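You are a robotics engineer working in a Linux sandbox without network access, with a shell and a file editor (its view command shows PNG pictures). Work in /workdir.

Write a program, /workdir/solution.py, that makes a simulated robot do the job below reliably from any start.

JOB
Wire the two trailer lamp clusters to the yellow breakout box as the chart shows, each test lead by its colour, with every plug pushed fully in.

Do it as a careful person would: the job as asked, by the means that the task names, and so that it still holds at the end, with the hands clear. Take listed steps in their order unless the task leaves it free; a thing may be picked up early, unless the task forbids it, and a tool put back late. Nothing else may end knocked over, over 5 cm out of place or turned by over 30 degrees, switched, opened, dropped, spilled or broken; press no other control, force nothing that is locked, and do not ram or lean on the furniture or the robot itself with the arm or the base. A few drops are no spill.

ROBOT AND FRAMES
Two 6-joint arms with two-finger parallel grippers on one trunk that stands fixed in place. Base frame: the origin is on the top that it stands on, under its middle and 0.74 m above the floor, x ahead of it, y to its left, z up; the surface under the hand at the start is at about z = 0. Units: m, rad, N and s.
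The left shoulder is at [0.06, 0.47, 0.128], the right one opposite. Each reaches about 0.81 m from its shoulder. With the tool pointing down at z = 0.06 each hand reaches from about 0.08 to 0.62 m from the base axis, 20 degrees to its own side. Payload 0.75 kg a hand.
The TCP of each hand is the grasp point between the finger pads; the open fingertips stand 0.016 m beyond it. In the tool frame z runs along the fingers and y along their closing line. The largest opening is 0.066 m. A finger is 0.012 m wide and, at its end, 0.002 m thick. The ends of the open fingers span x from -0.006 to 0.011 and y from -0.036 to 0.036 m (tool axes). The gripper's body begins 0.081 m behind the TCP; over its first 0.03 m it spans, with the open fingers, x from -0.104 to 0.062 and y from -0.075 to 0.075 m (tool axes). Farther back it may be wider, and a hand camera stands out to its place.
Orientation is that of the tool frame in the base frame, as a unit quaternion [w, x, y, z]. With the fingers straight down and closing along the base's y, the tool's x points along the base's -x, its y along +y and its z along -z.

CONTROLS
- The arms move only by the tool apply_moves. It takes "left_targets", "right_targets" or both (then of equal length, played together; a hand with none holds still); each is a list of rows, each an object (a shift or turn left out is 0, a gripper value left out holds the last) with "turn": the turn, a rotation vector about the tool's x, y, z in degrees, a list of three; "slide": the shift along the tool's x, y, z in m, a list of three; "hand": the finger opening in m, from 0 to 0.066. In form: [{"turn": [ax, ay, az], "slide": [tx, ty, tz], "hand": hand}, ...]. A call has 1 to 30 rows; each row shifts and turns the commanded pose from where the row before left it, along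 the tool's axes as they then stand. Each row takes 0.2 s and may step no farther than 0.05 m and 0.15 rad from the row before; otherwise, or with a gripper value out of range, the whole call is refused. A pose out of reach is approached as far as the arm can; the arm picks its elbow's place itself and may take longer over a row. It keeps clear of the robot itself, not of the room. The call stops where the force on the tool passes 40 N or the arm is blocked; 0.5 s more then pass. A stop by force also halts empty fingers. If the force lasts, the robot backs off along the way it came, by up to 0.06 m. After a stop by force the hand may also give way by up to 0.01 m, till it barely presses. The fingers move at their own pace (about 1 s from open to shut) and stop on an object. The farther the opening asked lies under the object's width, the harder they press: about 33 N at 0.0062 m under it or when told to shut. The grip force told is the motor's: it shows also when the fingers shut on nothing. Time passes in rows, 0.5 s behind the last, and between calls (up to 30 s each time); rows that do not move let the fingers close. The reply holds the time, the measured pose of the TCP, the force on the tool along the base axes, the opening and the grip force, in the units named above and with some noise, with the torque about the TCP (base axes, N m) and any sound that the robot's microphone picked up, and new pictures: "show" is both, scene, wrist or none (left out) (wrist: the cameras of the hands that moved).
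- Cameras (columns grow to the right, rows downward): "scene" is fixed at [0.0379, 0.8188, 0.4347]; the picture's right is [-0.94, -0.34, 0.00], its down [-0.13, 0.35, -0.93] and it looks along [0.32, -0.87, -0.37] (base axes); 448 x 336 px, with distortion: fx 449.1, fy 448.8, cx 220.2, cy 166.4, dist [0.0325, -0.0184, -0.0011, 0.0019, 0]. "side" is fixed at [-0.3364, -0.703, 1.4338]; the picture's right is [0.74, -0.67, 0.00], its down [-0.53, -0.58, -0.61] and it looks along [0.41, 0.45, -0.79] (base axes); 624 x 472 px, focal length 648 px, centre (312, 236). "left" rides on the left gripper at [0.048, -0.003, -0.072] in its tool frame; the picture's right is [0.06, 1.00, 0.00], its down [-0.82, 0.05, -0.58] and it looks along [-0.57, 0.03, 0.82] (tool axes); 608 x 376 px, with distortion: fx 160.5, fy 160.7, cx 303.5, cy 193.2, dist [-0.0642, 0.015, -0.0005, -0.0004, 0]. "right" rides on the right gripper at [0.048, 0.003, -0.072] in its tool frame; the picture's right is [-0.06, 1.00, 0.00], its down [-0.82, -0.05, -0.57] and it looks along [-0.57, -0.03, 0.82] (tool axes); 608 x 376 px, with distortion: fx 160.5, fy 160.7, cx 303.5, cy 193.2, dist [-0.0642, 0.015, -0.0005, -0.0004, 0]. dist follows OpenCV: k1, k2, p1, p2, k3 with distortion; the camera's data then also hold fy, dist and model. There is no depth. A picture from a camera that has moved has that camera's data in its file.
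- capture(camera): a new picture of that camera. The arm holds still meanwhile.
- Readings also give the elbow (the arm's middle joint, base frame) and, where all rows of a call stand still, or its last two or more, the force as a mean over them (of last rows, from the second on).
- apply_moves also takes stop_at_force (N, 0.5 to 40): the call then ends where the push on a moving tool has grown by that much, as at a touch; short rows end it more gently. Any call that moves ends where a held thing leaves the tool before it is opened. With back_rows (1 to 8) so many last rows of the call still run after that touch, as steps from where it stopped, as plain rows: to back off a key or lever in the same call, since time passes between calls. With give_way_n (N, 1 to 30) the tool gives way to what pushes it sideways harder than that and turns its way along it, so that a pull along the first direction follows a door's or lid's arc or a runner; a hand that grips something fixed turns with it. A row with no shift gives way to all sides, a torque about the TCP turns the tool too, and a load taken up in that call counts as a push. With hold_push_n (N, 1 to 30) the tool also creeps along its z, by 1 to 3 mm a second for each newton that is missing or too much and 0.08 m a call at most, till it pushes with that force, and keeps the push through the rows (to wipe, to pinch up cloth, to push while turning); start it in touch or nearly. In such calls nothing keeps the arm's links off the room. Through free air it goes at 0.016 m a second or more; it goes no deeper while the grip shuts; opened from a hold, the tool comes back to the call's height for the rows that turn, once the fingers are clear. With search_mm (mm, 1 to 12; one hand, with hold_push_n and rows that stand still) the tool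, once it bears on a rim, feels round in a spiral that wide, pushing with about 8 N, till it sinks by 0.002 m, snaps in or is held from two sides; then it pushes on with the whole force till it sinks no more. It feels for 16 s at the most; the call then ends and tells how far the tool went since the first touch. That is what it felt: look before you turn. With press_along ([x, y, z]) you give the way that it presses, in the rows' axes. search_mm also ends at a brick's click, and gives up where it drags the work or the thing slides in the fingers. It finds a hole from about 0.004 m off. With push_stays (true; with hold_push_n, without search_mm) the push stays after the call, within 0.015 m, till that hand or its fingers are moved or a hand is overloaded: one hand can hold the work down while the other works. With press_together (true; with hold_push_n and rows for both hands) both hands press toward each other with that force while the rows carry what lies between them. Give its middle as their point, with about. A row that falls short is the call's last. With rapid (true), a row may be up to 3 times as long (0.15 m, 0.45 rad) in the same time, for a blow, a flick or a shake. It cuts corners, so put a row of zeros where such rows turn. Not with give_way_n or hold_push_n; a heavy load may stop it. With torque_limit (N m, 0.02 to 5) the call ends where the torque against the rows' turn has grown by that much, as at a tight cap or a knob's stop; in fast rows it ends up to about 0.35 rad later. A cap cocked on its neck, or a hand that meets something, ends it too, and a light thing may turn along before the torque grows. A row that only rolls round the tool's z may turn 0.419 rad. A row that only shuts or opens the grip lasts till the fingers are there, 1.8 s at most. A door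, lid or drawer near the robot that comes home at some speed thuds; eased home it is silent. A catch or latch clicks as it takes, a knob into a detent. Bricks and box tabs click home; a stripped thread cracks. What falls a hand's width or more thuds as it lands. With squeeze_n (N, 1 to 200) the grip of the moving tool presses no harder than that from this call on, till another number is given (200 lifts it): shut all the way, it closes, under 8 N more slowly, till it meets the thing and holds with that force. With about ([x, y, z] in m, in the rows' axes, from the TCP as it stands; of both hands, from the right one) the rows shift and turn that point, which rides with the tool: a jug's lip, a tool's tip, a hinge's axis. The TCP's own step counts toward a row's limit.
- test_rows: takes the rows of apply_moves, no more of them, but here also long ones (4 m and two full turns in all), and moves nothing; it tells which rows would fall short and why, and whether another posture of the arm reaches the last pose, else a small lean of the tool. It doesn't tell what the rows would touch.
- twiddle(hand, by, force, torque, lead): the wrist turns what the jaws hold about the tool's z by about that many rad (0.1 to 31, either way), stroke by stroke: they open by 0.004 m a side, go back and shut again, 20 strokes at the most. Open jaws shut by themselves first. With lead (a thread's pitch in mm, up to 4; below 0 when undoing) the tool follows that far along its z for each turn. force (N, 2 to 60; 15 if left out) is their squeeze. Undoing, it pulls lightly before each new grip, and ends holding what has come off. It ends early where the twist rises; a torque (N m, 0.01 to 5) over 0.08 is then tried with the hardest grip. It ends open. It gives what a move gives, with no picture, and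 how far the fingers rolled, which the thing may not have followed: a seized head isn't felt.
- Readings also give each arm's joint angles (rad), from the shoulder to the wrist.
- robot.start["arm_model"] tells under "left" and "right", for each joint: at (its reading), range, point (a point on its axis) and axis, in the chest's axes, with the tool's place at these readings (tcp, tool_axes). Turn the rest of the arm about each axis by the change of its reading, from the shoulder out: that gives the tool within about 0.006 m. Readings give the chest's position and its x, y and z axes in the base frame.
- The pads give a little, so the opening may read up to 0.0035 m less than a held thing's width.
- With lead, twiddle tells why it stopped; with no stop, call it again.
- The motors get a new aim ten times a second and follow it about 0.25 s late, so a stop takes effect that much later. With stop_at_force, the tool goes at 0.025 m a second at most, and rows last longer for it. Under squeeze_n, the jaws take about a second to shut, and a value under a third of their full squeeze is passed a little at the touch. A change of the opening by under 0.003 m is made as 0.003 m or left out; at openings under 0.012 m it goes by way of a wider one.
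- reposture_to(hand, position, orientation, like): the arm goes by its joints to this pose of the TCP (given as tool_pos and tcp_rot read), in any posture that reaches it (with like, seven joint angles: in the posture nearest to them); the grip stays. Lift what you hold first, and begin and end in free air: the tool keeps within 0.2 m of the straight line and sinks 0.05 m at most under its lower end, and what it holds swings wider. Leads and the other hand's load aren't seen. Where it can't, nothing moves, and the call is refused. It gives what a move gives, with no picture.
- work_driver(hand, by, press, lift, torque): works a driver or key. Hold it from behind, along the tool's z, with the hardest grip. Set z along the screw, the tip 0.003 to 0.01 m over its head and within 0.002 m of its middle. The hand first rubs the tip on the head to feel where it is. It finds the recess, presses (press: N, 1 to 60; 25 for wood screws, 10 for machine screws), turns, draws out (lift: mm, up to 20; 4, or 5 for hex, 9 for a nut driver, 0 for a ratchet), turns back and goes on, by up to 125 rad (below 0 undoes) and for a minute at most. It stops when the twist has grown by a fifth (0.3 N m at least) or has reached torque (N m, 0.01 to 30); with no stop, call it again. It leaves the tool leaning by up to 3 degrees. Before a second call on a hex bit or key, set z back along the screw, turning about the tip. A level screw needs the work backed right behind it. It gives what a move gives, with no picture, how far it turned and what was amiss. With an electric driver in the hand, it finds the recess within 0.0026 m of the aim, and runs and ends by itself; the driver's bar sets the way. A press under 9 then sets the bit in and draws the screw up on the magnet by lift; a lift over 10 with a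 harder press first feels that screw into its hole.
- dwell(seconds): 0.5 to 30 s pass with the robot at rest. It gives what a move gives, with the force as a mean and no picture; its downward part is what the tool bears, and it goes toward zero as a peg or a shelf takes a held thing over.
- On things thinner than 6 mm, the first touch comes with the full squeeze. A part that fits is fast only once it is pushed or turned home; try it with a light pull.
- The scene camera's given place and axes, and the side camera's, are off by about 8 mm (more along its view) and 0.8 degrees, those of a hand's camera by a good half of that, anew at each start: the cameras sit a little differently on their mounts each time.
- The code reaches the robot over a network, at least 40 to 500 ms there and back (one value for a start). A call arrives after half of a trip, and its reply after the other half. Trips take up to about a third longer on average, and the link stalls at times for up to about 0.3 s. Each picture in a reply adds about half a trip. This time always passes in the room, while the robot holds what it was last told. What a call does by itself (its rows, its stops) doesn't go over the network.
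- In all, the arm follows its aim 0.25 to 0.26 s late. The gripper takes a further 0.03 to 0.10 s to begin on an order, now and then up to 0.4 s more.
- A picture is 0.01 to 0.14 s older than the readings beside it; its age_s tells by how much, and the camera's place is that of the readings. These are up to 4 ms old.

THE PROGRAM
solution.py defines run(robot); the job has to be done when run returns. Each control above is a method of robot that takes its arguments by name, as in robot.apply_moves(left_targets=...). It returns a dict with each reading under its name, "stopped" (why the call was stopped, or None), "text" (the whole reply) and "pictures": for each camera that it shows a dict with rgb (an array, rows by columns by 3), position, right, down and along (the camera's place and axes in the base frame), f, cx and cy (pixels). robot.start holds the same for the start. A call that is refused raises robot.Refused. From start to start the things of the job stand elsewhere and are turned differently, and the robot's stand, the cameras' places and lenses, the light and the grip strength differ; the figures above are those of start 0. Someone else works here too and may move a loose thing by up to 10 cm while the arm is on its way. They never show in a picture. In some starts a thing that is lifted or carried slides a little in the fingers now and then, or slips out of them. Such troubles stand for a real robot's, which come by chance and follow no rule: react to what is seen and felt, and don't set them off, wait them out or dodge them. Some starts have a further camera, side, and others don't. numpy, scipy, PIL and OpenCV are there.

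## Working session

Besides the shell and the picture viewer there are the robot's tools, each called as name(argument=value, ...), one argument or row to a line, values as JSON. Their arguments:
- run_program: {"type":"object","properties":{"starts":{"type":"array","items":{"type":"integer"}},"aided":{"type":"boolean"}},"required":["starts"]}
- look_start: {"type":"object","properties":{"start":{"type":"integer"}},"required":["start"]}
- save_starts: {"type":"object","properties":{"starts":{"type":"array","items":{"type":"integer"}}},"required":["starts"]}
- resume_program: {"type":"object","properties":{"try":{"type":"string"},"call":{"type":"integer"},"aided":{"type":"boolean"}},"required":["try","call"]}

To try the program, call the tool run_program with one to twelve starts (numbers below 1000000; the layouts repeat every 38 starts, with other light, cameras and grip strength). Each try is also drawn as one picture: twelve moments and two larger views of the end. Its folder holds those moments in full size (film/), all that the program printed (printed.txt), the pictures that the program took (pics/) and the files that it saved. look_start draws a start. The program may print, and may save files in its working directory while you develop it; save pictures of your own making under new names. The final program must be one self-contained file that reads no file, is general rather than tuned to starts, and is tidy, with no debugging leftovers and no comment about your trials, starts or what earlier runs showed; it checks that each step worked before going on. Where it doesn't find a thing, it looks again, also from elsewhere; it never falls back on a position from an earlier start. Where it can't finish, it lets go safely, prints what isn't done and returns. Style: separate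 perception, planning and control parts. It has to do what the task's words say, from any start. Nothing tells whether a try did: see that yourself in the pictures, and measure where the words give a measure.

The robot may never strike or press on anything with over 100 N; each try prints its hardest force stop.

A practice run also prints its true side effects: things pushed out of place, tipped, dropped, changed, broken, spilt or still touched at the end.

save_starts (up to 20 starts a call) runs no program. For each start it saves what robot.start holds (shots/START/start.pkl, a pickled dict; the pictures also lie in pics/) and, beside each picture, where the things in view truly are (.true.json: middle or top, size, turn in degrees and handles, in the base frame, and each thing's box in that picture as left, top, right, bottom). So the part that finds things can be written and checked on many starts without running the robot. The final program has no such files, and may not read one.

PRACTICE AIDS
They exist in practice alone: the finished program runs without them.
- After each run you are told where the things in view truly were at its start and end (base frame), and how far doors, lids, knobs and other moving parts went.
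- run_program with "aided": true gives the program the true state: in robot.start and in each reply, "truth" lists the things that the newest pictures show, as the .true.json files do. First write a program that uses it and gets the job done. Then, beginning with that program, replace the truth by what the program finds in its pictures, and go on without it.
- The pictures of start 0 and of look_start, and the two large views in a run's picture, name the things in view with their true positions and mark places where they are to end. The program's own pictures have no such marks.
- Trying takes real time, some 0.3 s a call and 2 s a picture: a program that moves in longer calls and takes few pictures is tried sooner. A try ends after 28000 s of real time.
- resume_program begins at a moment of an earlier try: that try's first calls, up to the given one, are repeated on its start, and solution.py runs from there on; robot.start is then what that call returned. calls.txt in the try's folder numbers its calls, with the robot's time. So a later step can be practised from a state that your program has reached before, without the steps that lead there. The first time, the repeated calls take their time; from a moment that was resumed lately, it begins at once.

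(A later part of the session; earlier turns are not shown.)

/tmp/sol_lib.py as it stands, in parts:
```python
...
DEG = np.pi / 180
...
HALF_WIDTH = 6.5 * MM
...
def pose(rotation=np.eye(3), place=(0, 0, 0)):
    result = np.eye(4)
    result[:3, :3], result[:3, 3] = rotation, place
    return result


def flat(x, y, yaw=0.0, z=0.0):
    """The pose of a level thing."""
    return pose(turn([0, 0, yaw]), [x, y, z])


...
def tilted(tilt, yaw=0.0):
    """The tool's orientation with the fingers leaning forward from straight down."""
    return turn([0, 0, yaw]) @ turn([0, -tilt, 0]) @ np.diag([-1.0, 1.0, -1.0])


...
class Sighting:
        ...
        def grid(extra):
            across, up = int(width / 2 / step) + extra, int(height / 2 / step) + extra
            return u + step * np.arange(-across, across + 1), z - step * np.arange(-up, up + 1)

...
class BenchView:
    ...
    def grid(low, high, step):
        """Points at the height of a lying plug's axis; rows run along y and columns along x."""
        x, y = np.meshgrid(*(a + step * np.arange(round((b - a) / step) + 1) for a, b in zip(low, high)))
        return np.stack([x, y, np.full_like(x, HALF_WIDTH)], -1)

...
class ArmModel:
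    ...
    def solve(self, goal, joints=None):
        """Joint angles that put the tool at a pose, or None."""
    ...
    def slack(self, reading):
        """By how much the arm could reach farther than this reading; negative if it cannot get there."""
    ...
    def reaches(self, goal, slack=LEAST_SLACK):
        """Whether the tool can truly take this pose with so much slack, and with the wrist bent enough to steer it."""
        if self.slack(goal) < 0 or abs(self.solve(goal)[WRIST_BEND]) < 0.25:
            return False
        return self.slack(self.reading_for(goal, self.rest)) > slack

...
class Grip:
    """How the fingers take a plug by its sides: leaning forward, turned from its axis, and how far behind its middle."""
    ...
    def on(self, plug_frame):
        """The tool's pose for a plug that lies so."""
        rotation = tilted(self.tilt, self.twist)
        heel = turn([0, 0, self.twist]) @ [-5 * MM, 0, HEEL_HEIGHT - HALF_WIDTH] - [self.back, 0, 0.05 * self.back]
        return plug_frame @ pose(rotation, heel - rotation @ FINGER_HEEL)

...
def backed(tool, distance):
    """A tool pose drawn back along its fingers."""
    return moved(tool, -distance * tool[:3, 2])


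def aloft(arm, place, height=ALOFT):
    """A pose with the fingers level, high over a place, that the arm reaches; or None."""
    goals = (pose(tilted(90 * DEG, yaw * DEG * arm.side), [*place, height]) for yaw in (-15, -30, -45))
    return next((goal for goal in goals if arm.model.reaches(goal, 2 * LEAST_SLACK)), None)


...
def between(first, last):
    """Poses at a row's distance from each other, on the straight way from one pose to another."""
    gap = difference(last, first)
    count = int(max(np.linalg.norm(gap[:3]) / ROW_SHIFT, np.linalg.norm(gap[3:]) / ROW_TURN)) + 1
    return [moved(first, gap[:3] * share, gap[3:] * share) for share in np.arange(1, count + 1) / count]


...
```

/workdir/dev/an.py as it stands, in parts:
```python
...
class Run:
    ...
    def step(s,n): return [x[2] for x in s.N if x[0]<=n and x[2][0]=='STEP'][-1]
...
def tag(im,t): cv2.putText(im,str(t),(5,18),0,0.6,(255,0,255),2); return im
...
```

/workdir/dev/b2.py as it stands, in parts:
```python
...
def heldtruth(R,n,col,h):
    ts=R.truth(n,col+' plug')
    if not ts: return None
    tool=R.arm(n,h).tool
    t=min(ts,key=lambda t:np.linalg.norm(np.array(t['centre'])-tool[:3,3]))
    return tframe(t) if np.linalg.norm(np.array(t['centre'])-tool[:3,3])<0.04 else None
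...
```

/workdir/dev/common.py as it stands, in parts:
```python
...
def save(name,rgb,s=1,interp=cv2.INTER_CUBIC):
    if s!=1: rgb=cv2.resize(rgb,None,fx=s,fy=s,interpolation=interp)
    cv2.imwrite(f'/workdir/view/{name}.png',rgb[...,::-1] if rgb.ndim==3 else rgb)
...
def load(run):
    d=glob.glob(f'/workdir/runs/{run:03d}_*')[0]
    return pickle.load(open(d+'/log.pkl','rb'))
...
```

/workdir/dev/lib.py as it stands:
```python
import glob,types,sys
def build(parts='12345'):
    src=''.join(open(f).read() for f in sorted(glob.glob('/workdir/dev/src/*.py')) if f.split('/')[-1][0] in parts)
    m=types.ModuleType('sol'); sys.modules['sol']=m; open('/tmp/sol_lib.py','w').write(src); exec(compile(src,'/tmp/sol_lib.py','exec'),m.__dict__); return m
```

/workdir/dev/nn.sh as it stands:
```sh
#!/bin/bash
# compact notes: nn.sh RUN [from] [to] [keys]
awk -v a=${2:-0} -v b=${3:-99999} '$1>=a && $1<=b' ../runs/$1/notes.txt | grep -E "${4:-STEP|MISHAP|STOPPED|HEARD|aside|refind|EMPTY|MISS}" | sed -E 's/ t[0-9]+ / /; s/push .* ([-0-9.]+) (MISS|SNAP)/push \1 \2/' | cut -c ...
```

resume_program(
  try="035_start3",
  call=424,
  aided=true,
)

```text
start 3: the program ran to its end; ended at 667 s after 13 calls; force stops 0; side effects: blue test lead a is still touched; picture: runs/036_start3/film.png
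truly, at the start (base frame, m): yellow test lead middle [0.27, 0.087, 0.003]; yellow plug middle [0.365, 0.133, 0.007], turned -92.0 degrees; yellow plug middle [0.403, 0.086, 0.007], turned -81.0 degrees; blue test lead middle [0.248, -0.15, 0.003]; blue plug middle [0.345, -0.076, 0.007], turned -65.0 degrees; blue plug middle [0.366, -0.121, 0.007], turned -65.0 degrees; black test lead middle [0.245, 0.293, 0.003]; black plug middle [0.364, 0.315, 0.007], turned -91.0 degrees; black plug middle [0.363, 0.265, 0.007], turned -91.0 degrees; brown test lead middle [0.236, 0.158, 0.003]; brown plug middle [0.336, 0.226, 0.007], turned -68.0 degrees; brown plug middle [0.355, 0.18, 0.007], turned -68.0 degrees; red test lead middle [0.278, -0.244, 0.003]; red plug middle [0.39, -0.199, 0.007], turned -80.0 degrees; red plug middle [0.399, -0.249, 0.007], turned -80.0 degrees; green test lead middle [0.259, 0.049, 0.004]
truly, at the end (base frame, m): yellow test lead middle [0.341, 0.205, 0.022]; yellow plug middle [0.437, 0.101, 0.036], turned 90.0 degrees; yellow plug middle [0.454, 0.308, 0.036], turned -93.0 degrees; blue test lead middle [0.227, -0.102, 0.039]; blue plug middle [0.301, -0.053, 0.132], turned -85.0 degrees; blue plug middle [0.366, -0.119, 0.007], turned -79.0 degrees; black test lead middle [0.331, 0.211, 0.016]; black plug middle [0.451, 0.263, 0.036], turned -93.0 degrees; black plug middle [0.437, 0.135, 0.036], turned -90.0 degrees; brown test lead middle [0.343, -0.08, 0.083]; brown plug middle [0.437, -0.035, 0.037], turned -90.0 degrees; brown plug middle [0.449, -0.158, 0.036], turned -90.0 degrees; red test lead middle [0.278, -0.244, 0.003]; red plug middle [0.39, -0.199, 0.007], turned -80.0 degrees; red plug middle [0.399, -0.249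, 0.007], turned -80.0 degrees; green test lead middle [0.252, 0.024, 0.003]
[ 0.28810188 -0.0827784   0.095     ] None
427 [319. -86.  24.] [ -0.  -5.  29. -40. -14.  -5.] [5.4, -18.1, -5.1] [ 1.3   1.02  0.68 -0.53  1.35  1.45] 0.018082903149048035
429 [303. -88.  46.] [  0.  -4.  29. -47. -18.  -3.] [1.6, -8.6, -6.0] [ 1.32  0.99  0.66 -0.53  1.41  1.44] 0.016087496291269154
431 [288. -90.  69.] [  0.  -3.  28. -47. -17.  -3.] [1.8, -7.2, -5.5] [ 1.35  0.97  0.62 -0.52  1.48  1.43] 0.013196097934561779
433 [286. -85. 100.] [ -2.   0.  24. -33. -12.  -9.] [6.8, -27.1, -0.6] [ 1.35  0.92  0.63 -0.52  1.51  1.42] 0.01395077496841135
435 [284. -76. 126.] [ -4.   1.  24. -34. -12. -10.] [4.9, -21.8, 0.1] [ 1.35  0.86  0.65 -0.52  1.54  1.4 ] 0.01540861936765503
437 [289. -64. 148.] [-12.  -2.  29. -40. -12. -28.] [9.1, -27.1, -1.2] [ 1.34  0.82  0.66 -0.53  1.58  1.39] 0.016251632788978676
```

```bash
cd /workdir/dev; ls /workdir/runs/036_start3/pics | head -30; cat > /tmp/v.py <<'E'
from an import *
L,N=pickle.load(open('/workdir/runs/036_start3/log2.pkl','rb'))
o=[]
for e in L[1:]:
    if e['n'] in (429,433,437):
        o.append(tag(cv2.imdecode(e['pics']['right'],1)[::-1,::-1].copy(),e['n'])); o.append(tag(cv2.imdecode(e['pics']['left'],1)[::-1,::-1].copy(),e['n']))
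save('a',grid(o,2))
E
PYTHONPATH=. python /tmp/v.py
```

```text
471_right.json
471_right.png
472_left.json
472_left.png
472_right.json
472_right.png
473_scene.json
473_scene.png
474_left.json
474_left.png
474_right.json
474_right.png
475_scene.json
475_scene.png
476_left.json
476_left.png
476_right.json
476_right.png
477_scene.json
477_scene.png
478_left.json
478_left.png
478_right.json
478_right.png
479_scene.json
479_scene.png
480_left.json
480_left.png
480_right.json
480_right.pngTraceback (most recent call last):
  File "/tmp/v.py", line 1, in <module>
    from an import *
  File "/workdir/dev/an.py", line 1, in <module>
    from common import *
  File "/workdir/dev/common.py", line 1, in <module>
    import pickle, json, numpy as np, cv2, glob, os
ModuleNotFoundError: No module named 'cv2'
```

View /workdir/view/a.png

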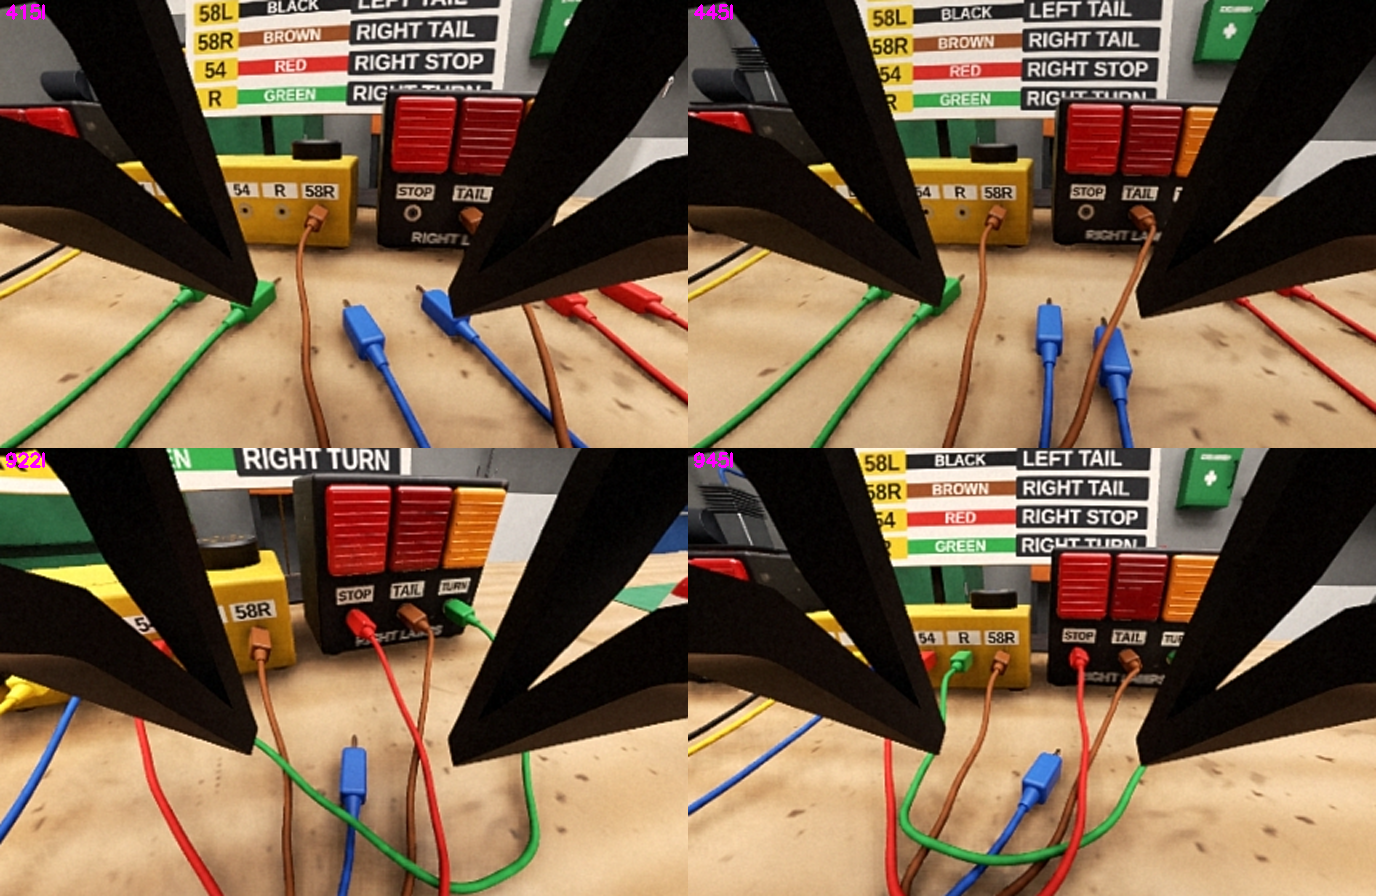

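```bash
cd /workdir/dev; echo $PYTHONPATH; cp /tmp/v.py v.py; python v.py
```

```text
  File "/workdir/dev/v.py", line 6, in <module>
    o.append(tag(cv2.imdecode(e['pics']['right'],1)[::-1,::-1].copy(),e['n'])); o.append(tag(cv2.imdecode(e['pics']['left'],1)[::-1,::-1].copy(),e['n']))
                              ~~~~~~~~~^^^^^^^^^
KeyError: 'right'
```

View /workdir/view/a.png

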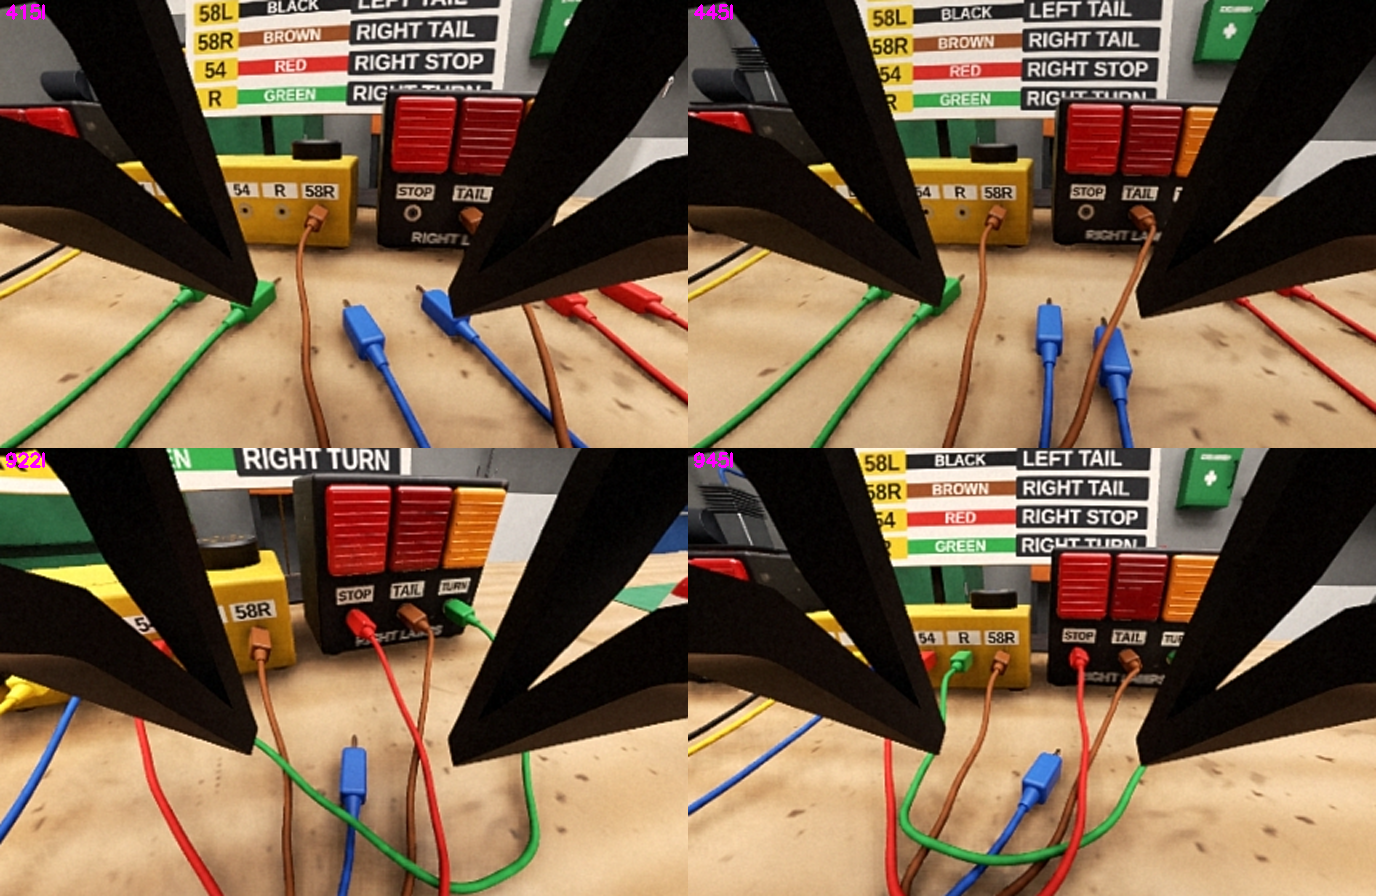

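```bash
cd /workdir/dev; cat > v.py <<'E'
from an import *
L,N=pickle.load(open('/workdir/runs/036_start3/log2.pkl','rb'))
o=[]
for e in L[1:]:
    if e['n'] in (428,432,436):
        for h in ('right','left'): o.append(tag(cv2.imdecode(e['pics'][h],1)[::-1,::-1].copy(),f"{e['n']}{h[0]}"))
save('a',grid(o,2))
E
python v.py && echo ok
```

```text
ok
```

View /workdir/view/a.png

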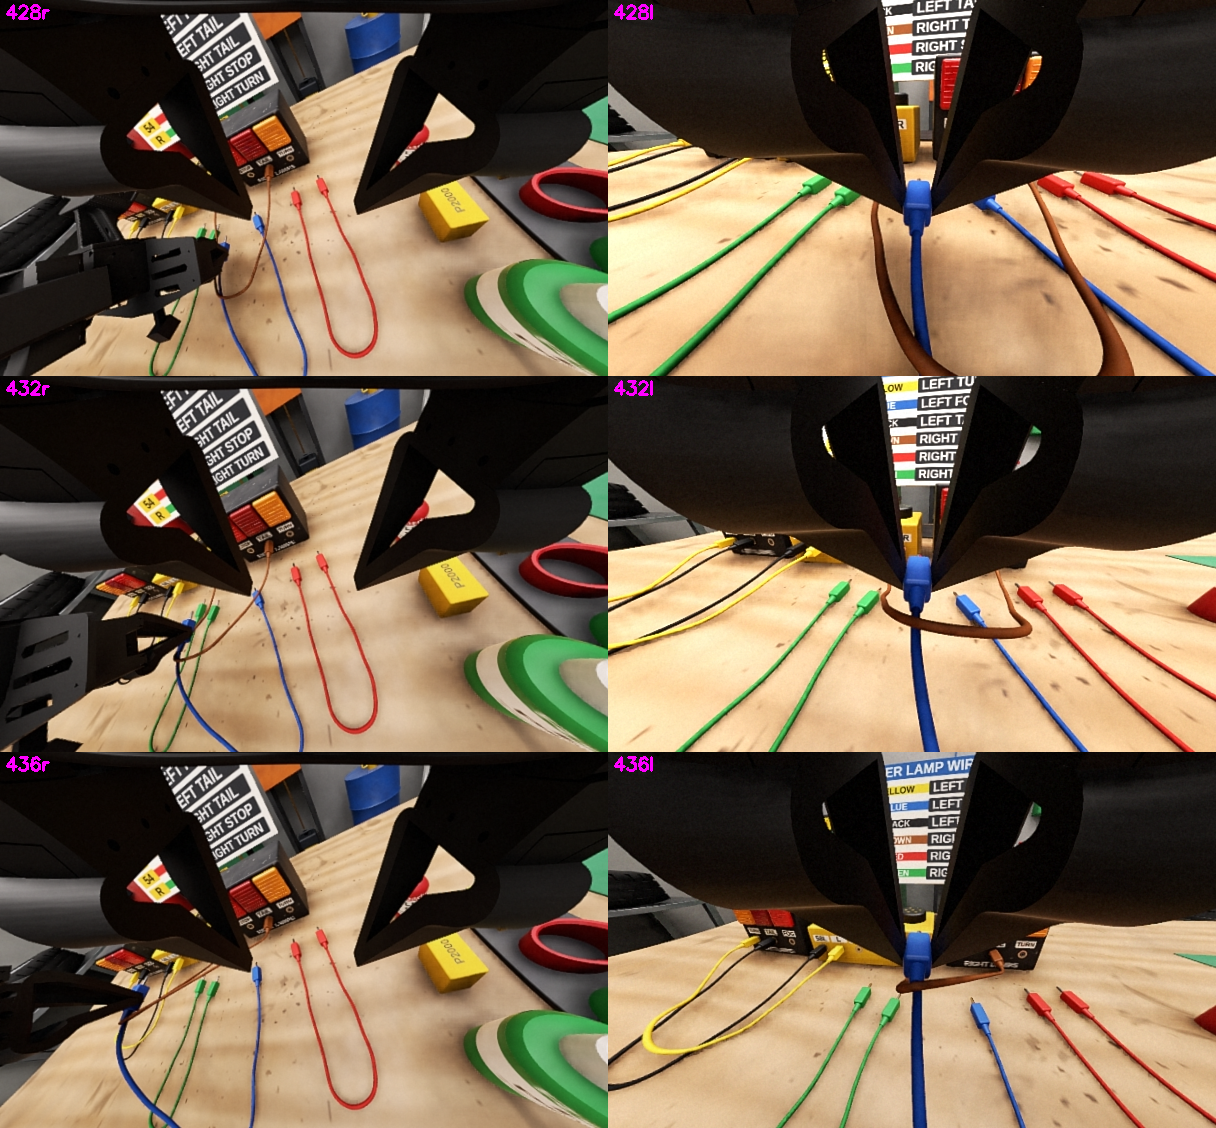

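```bash
cd /workdir/dev; ./nn.sh 035_start3 575 760 'STEP|plugs|aside|hover|landed' 260; cat b14.py; python b14.py 035_start6 035_start10 2>&1 | cut -c1-200
```

```text
580 plugs 2 ((blu,28,-5,-41,0.808),(blu,27,-8,-35,0.768),(red,38,-20,9,0.777),(red,39,-25,12,0.703),(gre,35,-1,-12,0.852),(gre,37,3,-5,0.823))
580 STEP blue left (box,54G) (0.271,-0.078) -35 (30,0,0) (0,24) -0.811 0.156 (0.341,0.213)
581 hover (0.942,(1.5,-0.5),-1)
608 landed (0.26,0.212,0.336)
609 aside (0.155,(0.341,-0.0574))
628 plugs 2 ((blu,35,19,20,0.863),(blu,34,-6,-13,0.854),(red,38,-20,9,0.771),(red,39,-25,7,0.728),(gre,35,-1,-13,0.843),(gre,37,3,-3,0.807))
628 STEP blue left (box,54G) (0.352,0.195) 20 (30,0,0) (0,24) -3.98 0.00104 False
629 hover (0.996,(0,1),1)
678 plugs 2 ((blu,34,-6,-12,0.862),(red,38,-20,8,0.784),(red,39,-25,7,0.731),(gre,36,-1,-9,0.859),(gre,37,3,-3,0.815))
678 STEP green right (right,TURN) (0.355,-0.0108) -9 (30,0,0) (-0,24) 0.031 0 (0.326,0.00193)
679 hover (0.977,(0.5,0.5),1)
708 landed (0.242,0.0132,0.333)
751 plugs 2 ((blu,33,-7,-17,0.855),(red,38,-20,8,0.802),(red,39,-25,10,0.752),(gre,33,-1,18,0.829))
751 STEP green left (box,R) (0.332,-0.0145) 18 (30,0,0) (0,24) -4 0 False
752 hover (0.982,(0,0),1)
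from b2 import *
for name in sys.argv[1:]:
    R=Run(name); print(name)
    for (n,t,w) in R.notes('aim'):
        st=R.step(n); s=''
        for k in range(n,min(n+7,len(R.L))):
            f=heldtruth(R,k,st[1],st[2])
            if f is None: continue
            if abs(wrap(heading(f)))>1.5:
                t_=min(R.truth(k,st[1]+' plug'),key=lambda t:np.linalg.norm(np.array(t['centre'])-f[:3,3]))
                f=tframe(dict(t_,yaw=t_['yaw']+180,tilt=t_['tilt']))
            U=R.scene(n).units[st[3][0]]; mouth=U.frame@pose(place=U.sockets[st[3][1]])
            e=apply(inverse(mouth)@f,PIN_TIP)/MM
            s+=' (%.1f %.1f %.1f|p%.0f y%.0f)'%(*e,np.arcsin(f[2,0])/DEG,wrap(heading(f)-heading(mouth))/DEG)
        print(n,st[1][:3],st[2][0],st[3][1].ljust(4),s)
035_start6
68 bro l 58R   (2.1 1.2 2.4|p3 y-0) (3.1 1.2 0.4|p3 y-0) (3.1 0.8 0.4|p3 y-1) (6.1 0.8 0.4|p3 y-1) (8.1 -0.7 0.4|p3 y-2) (10.1 0.8 -0.1|p2 y-1) (10.1 -0.7 0.4|p3 y-2)
140 bro r TAIL  (-4.5 6.0 -1.0|p0 y12) (2.0 8.9 -1.0|p0 y15) (2.0 8.9 -1.0|p0 y15) (2.0 8.9 -1.0|p0 y15) (5.3 0.7 -0.0|p0 y-0) (7.9 -2.7 -0.0|p0 y-9) (9.2 2.0 -0.0|p0 y1)
208 yel l TURN  (-3.4 1.3 -1.0|p0 y1) (2.6 0.9 -0.0|p0 y-0) (4.6 0.8 -0.0|p0 y-0) (6.6 0.8 -0.0|p0 y-0) (8.6 0.8 -0.0|p0 y-0) (9.6 0.8 -0.0|p0 y-0) (9.6 1.3 -0.0|p0 y1)
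259 yel l L     (-20.3 24.9 -1.5|p1 y79) (-14.3 24.1 1.5|p1 y72) (-16.3 25.9 0.5|p1 y79) (-18.9 26.3 0.5|p1 y87) (6.5 1.6 0.5|p1 y3) (-11.3 25.9 0.5|p1 y79) (10.6 1.1 0.5|p1 y2)
334 blu l 54G   (0.4 1.4 -0.6|p3 y-0) (3.4 -0.6 -0.6|p3 y-0) (3.4 -0.6 -0.6|p3 y-0) (3.5 -0.6 -1.1|p2 y-0) (6.4 -0.1 0.4|p3 y-1) (9.4 0.3 0.4|p3 y-0) (10.4 0.3 0.4|p3 y-0)
391 blu l FOG   (-27.0 -25.0 5.7|p15 y-88) (-25.0 -24.0 4.7|p15 y-88) (-22.0 -22.0 4.7|p15 y-88) (-22.0 -23.0 3.7|p15 y-88) (-1.7 -10.7 3.3|p14 y-33) (-21.5 -22.9 4.2|p16 y-87) (-2.3 -11.4 3.7|p15 y-3
419 blu l FOG   (-27.4 -25.4 5.6|p17 y-89) (-25.4 -24.4 5.6|p17 y-89) (-22.4 -22.4 6.6|p17 y-89) (-22.0 -22.4 5.6|p17 y-88) (-2.3 -12.0 4.2|p16 y-35) (-22.0 -24.4 6.6|p17 y-88) (-2.6 -13.4 5.2|p16 y-3
445 blu l FOG   (-29.4 -26.4 6.6|p17 y-88) (-24.4 -25.4 6.6|p17 y-88) (-22.8 -25.5 6.6|p17 y-89) (-22.8 -25.5 6.6|p17 y-89) (-3.2 -14.7 4.2|p16 y-37) (-22.4 -26.4 7.6|p17 y-88) (-3.2 -14.7 6.2|p16 y-3
468 blu l FOG   (-30.8 -23.7 6.6|p17 y-89) (-25.4 -21.7 5.6|p17 y-88) (-22.8 -21.6 8.0|p18 y-89) (-22.8 -21.7 6.6|p17 y-89) (-2.9 -11.7 5.2|p16 y-36) (-22.4 -24.7 6.6|p17 y-88) (-3.2 -13.0 5.2|p16 y-3
489 blu l FOG   (-31.9 -24.3 8.6|p17 y-89) (-23.9 -24.4 8.6|p17 y-89) (-22.9 -24.4 9.6|p17 y-89) (-22.9 -24.4 8.6|p17 y-89) (-3.3 -12.7 8.2|p16 y-37) (-22.9 -25.4 8.6|p17 y-89) (-3.3 -12.7 9.2|p16 y-3
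543 blu l FOG   (-0.5 -7.9 -1.0|p0 y-18) (0.1 -11.3 -1.0|p0 y-26) (-1.1 -16.2 -0.0|p0 y-39) (-13.3 -24.5 -0.0|p0 y-72) (6.8 0.1 -0.0|p0 y-0) (-0.3 -17.6 -0.0|p0 y-43) (7.8 0.1 -0.0|p0 y-0)
621 bla l 58L   (-1.4 1.2 4.7|p15 y-0) (2.6 0.1 3.7|p15 y-0) (2.6 0.1 3.7|p15 y-0) (2.6 0.1 3.7|p15 y-0) (2.8 1.1 3.3|p14 y-0) (2.6 -1.9 3.7|p15 y-0) (2.8 1.1 4.3|p14 y-0)
643 bla l 58L   (-3.9 0.2 4.5|p19 y-0) (2.1 2.2 4.5|p19 y-0) (2.1 1.2 4.5|p19 y-0) (2.1 1.2 4.5|p19 y-0) (2.2 2.6 3.0|p18 y1) (1.9 -0.8 3.9|p20 y-0) (3.1 2.6 4.5|p19 y1)
666 bla l 58L   (-3.5 -0.6 5.0|p18 y-0) (1.5 0.3 6.0|p18 y-0) (2.5 0.8 6.0|p18 y1) (2.5 0.8 6.0|p18 y1) (2.6 1.8 4.6|p17 y1) (2.3 -2.7 5.5|p19 y-0) (2.6 0.8 4.6|p17 y1)
689 bla l 58L   (-3.5 2.1 6.5|p19 y-0) (2.5 3.1 6.5|p19 y-0) (2.5 3.5 5.5|p19 y1) (2.5 3.5 5.5|p19 y1) (2.8 4.5 4.6|p17 y1) (2.5 1.1 5.5|p19 y-0) (2.7 4.5 5.0|p18 y1)
712 bla l 58L   (-3.6 -0.0 7.5|p19 y-0) (1.4 -0.0 8.5|p19 y-0) (2.4 1.0 7.5|p19 y-0) (2.4 1.0 7.5|p19 y-0) (2.7 2.4 6.6|p17 y1) (2.4 -1.0 7.5|p19 y-0) (2.7 2.4 6.6|p17 y1)
768 bla l TAIL  (-1.4 0.3 -1.0|p0 y-0) (1.6 0.3 -0.0|p0 y-0) (3.6 1.7 -0.0|p0 y1) (5.6 0.3 -0.0|p0 y-0) (8.6 0.7 -0.0|p0 y1) (9.6 0.3 -0.0|p0 y-0) (11.6 0.3 -0.0|p0 y-0)
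818 bla l 58L   (0.4 0.9 -0.0|p0 y-0) (2.4 1.9 -1.0|p0 y-0) (3.4 0.9 -0.0|p0 y-0) (4.4 -0.1 -0.0|p0 y-0) (6.4 -0.1 -0.0|p0 y-0) (8.4 -0.1 -0.0|p0 y-0) (10.4 -0.1 -0.0|p0 y-0)
890 gre r TURN 
942 gre r R    
1013 red r STOP  (-1.6 1.5 -2.0|p0 y0) (2.5 1.4 1.0|p0 y0) (2.5 1.4 1.0|p0 y0) (2.5 1.4 -0.0|p0 y0) (3.5 2.1 -0.0|p0 y1) (4.5 2.3 0.5|p-1 y1) (5.7 1.1 0.5|p-1 y0)
1074 red l 54    (-1.4 -0.3 -2.0|p0 y0) (1.6 2.7 -2.0|p0 y0) (2.6 3.7 -2.0|p0 y0) (2.6 3.7 -2.0|p0 y0) (2.6 4.7 -1.0|p0 y0) (2.6 4.7 -0.0|p0 y0) (2.6 3.7 -1.0|p0 y0)
1098 red l 54    (-1.6 -0.2 -1.1|p2 y-0) (2.4 -1.3 -1.1|p2 y-0) (3.4 -0.3 -1.1|p2 y-0) (3.4 -0.3 -0.1|p2 y-0) (7.4 -0.3 -0.1|p2 y-0) (9.4 -0.3 -0.1|p2 y-0) (10.4 -0.3 -0.1|p2 y-0)
035_start10
63 yel l TURN  (-8.8 3.3 -1.0|p0 y0) (-2.8 3.0 -1.0|p0 y0) (-2.8 3.0 -1.0|p0 y0) (-1.8 3.0 0.5|p1 y0) (0.2 2.9 0.5|p1 y0) (0.2 2.9 -0.0|p0 y0) (3.2 3.2 0.5|p1 y1)
118 yel l L     (-3.8 2.3 0.4|p3 y0) (-1.8 3.3 -0.6|p3 y0) (-1.8 3.3 -1.1|p2 y0) (-1.8 3.3 -1.1|p2 y0) (-1.8 2.8 1.4|p3 y-1) (-1.8 3.8 0.4|p3 y-1) (-1.8 2.8 1.4|p3 y-1)
140 yel l L     (-7.1 2.6 -2.1|p2 y-0) (-3.1 1.7 -1.1|p2 y-0) (-3.1 2.1 -1.1|p2 y1) (-2.1 2.1 -1.1|p2 y1) (0.9 1.7 0.4|p3 y-0) (4.9 2.2 0.4|p3 y1) (4.9 1.7 0.4|p3 y-0)
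219 blu l FOG   (-5.2 3.0 -0.0|p0 y1) (-2.2 2.8 -0.0|p0 y1) (-1.2 2.7 0.5|p1 y1) (-0.2 2.2 0.5|p1 y-0) (0.8 2.6 0.5|p1 y1) (1.8 2.1 0.5|p1 y-0) (2.8 2.5 0.5|p1 y1)
298 gre r TURN 
348 gre r R    
409 blu l 54G   (-4.3 3.9 0.5|p1 y-0) (-2.3 3.9 0.5|p1 y-0) (-1.3 2.9 0.5|p1 y-0) (-1.3 2.9 0.5|p1 y-0) (0.7 1.9 0.5|p1 y-0) (1.7 1.9 0.5|p1 y-0) (2.7 1.9 0.5|p1 y-0)
488 red r STOP  (-5.4 0.8 0.9|p2 y1) (-1.4 2.9 -0.1|p2 y1) (-1.4 2.9 -0.1|p2 y1) (-0.4 2.5 -0.1|p2 y-0) (1.6 2.5 -0.1|p2 y2) (2.6 2.0 -0.1|p2 y1) (3.6 3.1 -0.1|p2 y1)
544 red l 54    (-6.1 3.1 0.9|p2 y0) (-4.1 4.1 -0.1|p2 y0) (-2.1 4.1 0.9|p2 y0) (-0.1 3.1 -0.1|p2 y0) (1.9 2.1 -0.1|p2 y0) (4.9 2.1 -0.1|p2 y0) (5.9 2.1 -0.1|p2 y0)
629 bro l 58R   (-4.9 3.2 -1.5|p1 y0) (-0.9 5.3 0.5|p1 y0) (-0.9 6.3 -0.5|p1 y0) (-0.9 6.3 -0.5|p1 y0) (-0.9 6.3 -0.5|p1 y0) (-0.9 5.8 1.5|p1 y-1) (-0.9 4.8 1.5|p1 y-1)
654 bro l 58R   (-4.1 3.5 -2.5|p1 y1) (-2.1 4.5 -1.5|p1 y1) (-1.1 5.5 -1.5|p1 y1) (-1.1 5.5 -1.5|p1 y1) (-1.1 5.5 -2.5|p1 y1) (-1.1 5.5 -0.5|p1 y1) (-1.1 5.5 -1.5|p1 y1)
679 bro l 58R   (-2.0 3.3 -3.1|p2 y-0) (0.0 2.4 2.9|p2 y-0) (0.0 2.4 2.9|p2 y-0) (0.0 2.4 2.9|p2 y-0) (3.0 2.4 -0.1|p2 y-0) (4.0 3.0 -0.1|p2 y-1) (5.0 2.4 -0.1|p2 y-0)
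735 bro r TAIL  (-4.0 1.2 -0.5|p1 y-0) (-1.0 0.7 -0.5|p1 y1) (-0.0 1.7 0.5|p1 y1) (1.0 1.8 0.5|p1 y1) (4.0 1.9 0.5|p1 y1) (6.0 1.9 0.5|p1 y1) (7.0 2.0 0.5|p1 y1)
807 bla l TAIL  (-6.1 3.4 3.2|p7 y1) (-3.1 3.2 1.2|p7 y1) (-3.1 3.2 1.2|p7 y1) (-2.1 2.7 1.2|p7 y-0) (-2.0 3.7 -0.3|p6 y-0) (-1.1 2.7 0.2|p7 y-0) (0.0 3.6 0.7|p6 y-0)
831 bla l TAIL  (-13.8 2.2 3.2|p7 y0) (-7.7 2.9 3.2|p7 y0) (-5.7 3.8 4.2|p7 y0) (-3.7 3.7 4.2|p7 y0) (-3.6 3.7 2.7|p6 y0) (-3.8 1.7 4.2|p7 y0) (-3.7 2.7 3.7|p6 y0)
861 bla l TAIL  (-7.4 1.1 1.2|p7 y0) (-1.3 2.8 0.2|p7 y0) (-1.3 3.3 0.2|p7 y1) (-0.3 3.2 0.2|p7 y1) (-0.3 4.2 0.2|p7 y1) (0.7 2.7 0.2|p7 y0) (0.7 4.2 0.2|p7 y1)
883 bla l TAIL  (-5.7 4.6 0.7|p6 y0) (-1.8 2.4 -0.3|p6 y0) (-0.8 1.9 -0.3|p6 y-1) (-0.8 2.3 -0.3|p6 y0) (0.3 2.8 0.3|p5 y-1) (0.2 2.8 -0.3|p6 y-1) (0.3 2.8 0.3|p5 y-1)
907 bla l TAIL  (-3.9 2.8 3.7|p6 y-0) (-2.9 2.8 0.7|p6 y-0) (-1.9 2.7 0.7|p6 y-0) (-1.9 2.7 0.7|p6 y-0) (-0.8 3.6 0.3|p5 y-0) (0.1 2.6 0.7|p6 y-0) (0.2 3.6 0.3|p5 y-0)
956 bla l 58L   (-9.5 2.5 1.0|p0 y0) (-1.5 2.6 0.5|p1 y0) (-1.5 1.6 0.5|p1 y0) (-0.5 1.6 0.5|p1 y0) (1.5 1.6 0.5|p1 y0) (3.5 1.6 0.5|p1 y0) (5.5 1.6 -0.0|p0 y0)
1003 bla l TAIL  (-9.7 3.0 1.4|p3 y0) (-3.7 2.7 1.4|p3 y0) (-2.7 3.1 1.4|p3 y1) (-2.7 2.7 1.4|p3 y0) (-0.7 2.6 -0.1|p2 y0) (-0.7 2.6 0.4|p3 y0) (0.4 3.5 -0.1|p2 y0)
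```

```bash
cd /workdir/dev; python b6.py 035_start3 "[13,14,15]" && echo ok
```

```text
ok
```

```bash
cd /workdir/dev; cat > b20.py <<'E'
from b2 import *
import glob
# hold estimate vs true pitch, and outcome of each push
for name in sorted(os.path.basename(p) for a in sys.argv[1:] for p in glob.glob(f'/workdir/runs/{a}*')):
    try: R=Run(name)
    except Exception: continue
    hold=None; s=''
    for n,t,w in R.N:
        if w[0]=='hold': hold=(n,w)
        if w[0]=='aim': na=n
        if w[0]=='push':
            st=R.step(n); f=heldtruth(R,na,st[1],st[2]); p=np.nan if f is None else np.arcsin(f[2,0])/DEG
            if w[-1]!='SNAP' or abs(p)>3.5 or abs(hold[1][2][0])>3: s+=' [%d %s %s h%.1f,%.1f p%.0f %s]'%(hold[0],st[1][:3],st[3][1],*hold[1][2],p,w[-1][0])
    print(name[4:],s)
E
python b20.py 035
```

```text
start10  [106 yel L h-2.1,1.3 p3 M] [616 bro 58R h-0.1,-2.2 p1 M] [641 bro 58R h-0.1,-2.2 p1 M] [796 bla TAIL h-0.7,1.4 p7 M] [822 bla TAIL h5.2,-1.2 p7 M] [852 bla TAIL h-2.3,2.2 p7 M] [873 bla TAIL h-2.4,2.1 p6 M] [895 bla TAIL h-2.1,1.9 p6 M]
start11  [55 blu FOG h-3.5,-0.9 p2 S] [107 blu 54G h-2.0,0.2 p2 M] [284 bro 58R h-3.1,2.0 p3 S] [347 bro TAIL h2.1,-1.5 p2 M] [370 bro TAIL h1.3,-0.8 p2 M] [591 yel L h-4.8,-1.4 p3 S] [822 gre TURN h5.9,-0.5 pnan S]
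start21  [183 yel TURN h0.2,2.9 p0 M] [204 yel TURN h0.2,2.9 p0 M] [225 yel TURN h0.4,2.7 p0 M] [246 yel TURN h0.1,2.9 p0 M] [418 blu FOG h-4.3,1.8 p1 S] [482 blu 54G h6.3,-1.4 p-3 S] [675 gre TURN h-4.1,0.8 pnan S]
start22  [100 bro 58R h1.0,-0.4 p0 M] [190 bla 58L h4.1,-0.4 p0 S] [245 bla TAIL h3.1,0.0 p0 S]
start25  [172 bro 58R h-4.2,0.0 p1 S] [285 yel TURN h-1.5,0.0 p1 M] [432 bla 58L h3.7,0.9 p1 S] [726 red 54 h3.9,1.5 p1 S]
start3  [56 bro TAIL h6.2,-0.3 p3 S] [103 bro 58R h-2.5,1.2 p5 S] [184 bla TAIL h-0.7,0.0 p0 M] [338 yel TURN h-3.2,1.8 p0 S] [766 gre R h4.7,-0.4 pnan S] [1057 blu FOG h-3.3,0.2 p0 S]
start34  [520 bla TAIL h3.6,1.3 p1 S]
start4 
start6  [246 yel L h-3.4,0.2 p1 S] [378 blu FOG h2.8,0.7 p15 M] [406 blu FOG h3.0,0.8 p17 M] [434 blu FOG h3.0,0.8 p17 M] [458 blu FOG h3.0,0.8 p17 M] [479 blu FOG h3.0,0.8 p17 M] [610 bla 58L h-1.7,-0.2 p15 M] [633 bla 58L h-1.3,-0.3 p19 M] [655 bla 58L h-0.4,-0.5 p18 M] [679 bla 58L h-1.6,-0.4 p19 M] [701 bla 58L h-0.7,-0.8 p19 M] [1061 red 54 h3.0,1.8 p0 M] [1087 red 54 h3.0,1.8 p2 S]
start7  [51 bro 58R h-3.0,0.8 p5 S] [210 bla TAIL h-0.7,1.4 p5 S] [481 blu 54G h-3.6,-0.8 p1 S] [755 red 54 h3.0,-0.9 p0 S]
start8  [222 blu 54G h-0.8,-0.3 p1 M] [247 blu 54G h-0.5,-0.4 p1 M] [659 bro 58R h-3.3,1.2 p3 S]
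start9 
```

View /workdir/view/a.png

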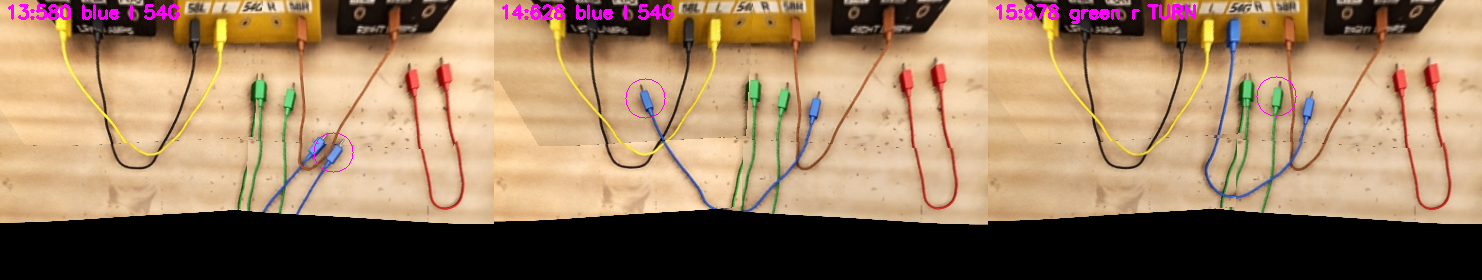

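```bash
cd /workdir/dev; mkdir -p old035; cp src/*.py old035/; cat ed.py; cat > k1.py <<'E'
from an import *
R=Run('035_start3'); front=0.45
def path(arm,tool,tilt,yaw):
    x,y=tool[:2,3]; ahead=min(x+0.07,front-0.06); side=-15*DEG*arm.side
    top=aloft(arm,[x,y]); 
    if top is None: top=aloft(arm,[0.36,0.05*arm.side])
    ty=np.arctan2(top[1,2],top[0,2])
    return [backed(tool,0.04),pose(tilted(55*DEG,yaw),[(x+2*ahead)/3,y,0.11]),pose(tilted(80*DEG,(yaw+ty)/2),[ahead,y,0.18]),pose(tilted(90*DEG,ty),[ahead,y,0.27]),top]
for h,ys in (('left',(0.35,0.25,0.15,0.05,-0.05,-0.1,-0.15)),):
  arm=R.arm(424,h)
  for y in ys:
    for x,yaw in ((0.30,0),(0.38,0),(0.34,35),(0.34,-35)):
        tool=Grip(30*DEG,0,0).on(flat(x,y,yaw*DEG,HALF_WIDTH))
        if not arm.model.reaches(tool): print(y,x,yaw,'no'); continue
        ps=path(arm,tool,30*DEG,yaw*DEG); way=[]; last=tool
        for p in ps: way+=between(last,p); last=p
        js=[];j=arm.model.solve(tool); sl=[]
        for w in way:
            sl.append(arm.model.slack(w)); k=arm.model.solve(w,j)
            if k is not None: j=k; js.append(j)
        js=np.array(js)
        print(y,x,yaw,'slack',[int(arm.model.slack(p)*1e3) for p in ps],int(min(sl)*1e3),'bend %.2f..%.2f'%(js[:,4].min(),js[:,4].max()),'step %.2f'%abs(np.diff(js,axis=0)).max(), 'j4 %.1f..%.1f'%(js[:,3].min(),js[:,3].max()))
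print(arm.model.ranges.tolist())
E
python k1.py
```

```text
def sub(f,a,b):
    f='/workdir/dev/src/'+f+'.py'; s=open(f).read(); assert s.count(a)==1,(f,s.count(a),a); open(f,'w').write(s.replace(a,b))
def span(f,start,end,new):
    f='/workdir/dev/src/'+f+'.py'; s=open(f).read(); assert s.count(start)==1,(f,start,s.count(start)); i=s.index(start); j=s.index(end,i+1) if end else len(s); open(f,'w').write(s[:i]+new+s[j:])
0.35 0.3 0 slack [410, 411, 436, 412, 195] 195 bend 0.38..0.89 step 0.44 j4 -2.6..-0.7
0.35 0.38 0 slack [354, 382, 419, 396, 179] 179 bend 0.22..0.75 step 0.55 j4 -2.7..-0.5
0.35 0.34 35 slack [325, 309, 380, 396, 189] 189 bend 0.29..1.12 step 0.50 j4 -2.7..-0.7
0.35 0.34 -35 no
0.25 0.3 0 slack [337, 337, 366, 358, 167] 167 bend 0.64..1.10 step 0.21 j4 -2.1..-0.7
0.25 0.38 0 slack [294, 316, 353, 346, 153] 153 bend 0.56..0.95 step 0.21 j4 -2.2..-0.7
0.25 0.34 35 slack [249, 230, 302, 344, 161] 161 bend 0.73..1.28 step 0.22 j4 -2.2..-0.6
0.25 0.34 -35 no
0.15 0.3 0 slack [250, 251, 279, 282, 120] 120 bend 0.78..1.17 step 0.16 j4 -2.0..-0.7
0.15 0.38 0 slack [217, 234, 270, 272, 107] 107 bend 0.73..1.04 step 0.16 j4 -2.0..-0.7
0.15 0.34 35 slack [164, 142, 214, 270, 113] 113 bend 0.92..1.44 step 0.16 j4 -2.0..-0.6
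0.15 0.34 -35 slack [283, 304, 313, 274, 116] 116 bend 0.23..1.04 step 0.51 j4 -2.3..-0.4
0.05 0.3 0 slack [158, 158, 187, 195, 58] 58 bend 0.95..1.22 step 0.18 j4 -1.9..-0.6
0.05 0.38 0 slack [131, 145, 180, 188, 46] 46 bend 0.92..1.09 step 0.20 j4 -1.9..-0.6
0.05 0.34 35 slack [73, 51, 121, 185, 52] 51 bend 1.01..1.65 step 0.18 j4 -1.9..-0.5
0.05 0.34 -35 slack [201, 224, 228, 190, 55] 55 bend 0.37..1.12 step 0.34 j4 -2.1..-0.5
-0.05 0.3 0 slack [63, 63, 136, 169, 45] 45 bend 0.46..1.23 step 0.27 j4 -2.4..-0.5
-0.05 0.38 0 slack [41, 52, 86, 97, 50] 40 bend 1.02..1.22 step 0.14 j4 -1.7..-0.5
-0.05 0.34 35 no
-0.05 0.34 -35 slack [112, 136, 167, 161, 38] 38 bend 0.38..0.75 step 0.32 j4 -2.5..-0.4
-0.1 0.3 0 no
-0.1 0.38 0 no
-0.1 0.34 35 no
-0.1 0.34 -35 slack [66, 90, 91, 53, 50] 50 bend 0.58..1.07 step 0.22 j4 -1.7..-0.4
-0.15 0.3 0 no
-0.15 0.38 0 no
-0.15 0.34 35 no
-0.15 0.34 -35 no
[[-3.05433, 3.05433], [-1.81514, 1.22173], [0.03491, 3.10669], [-3.05433, 3.05433], [-1.8326, 2.19911], [-3.05433, 3.05433]]
```

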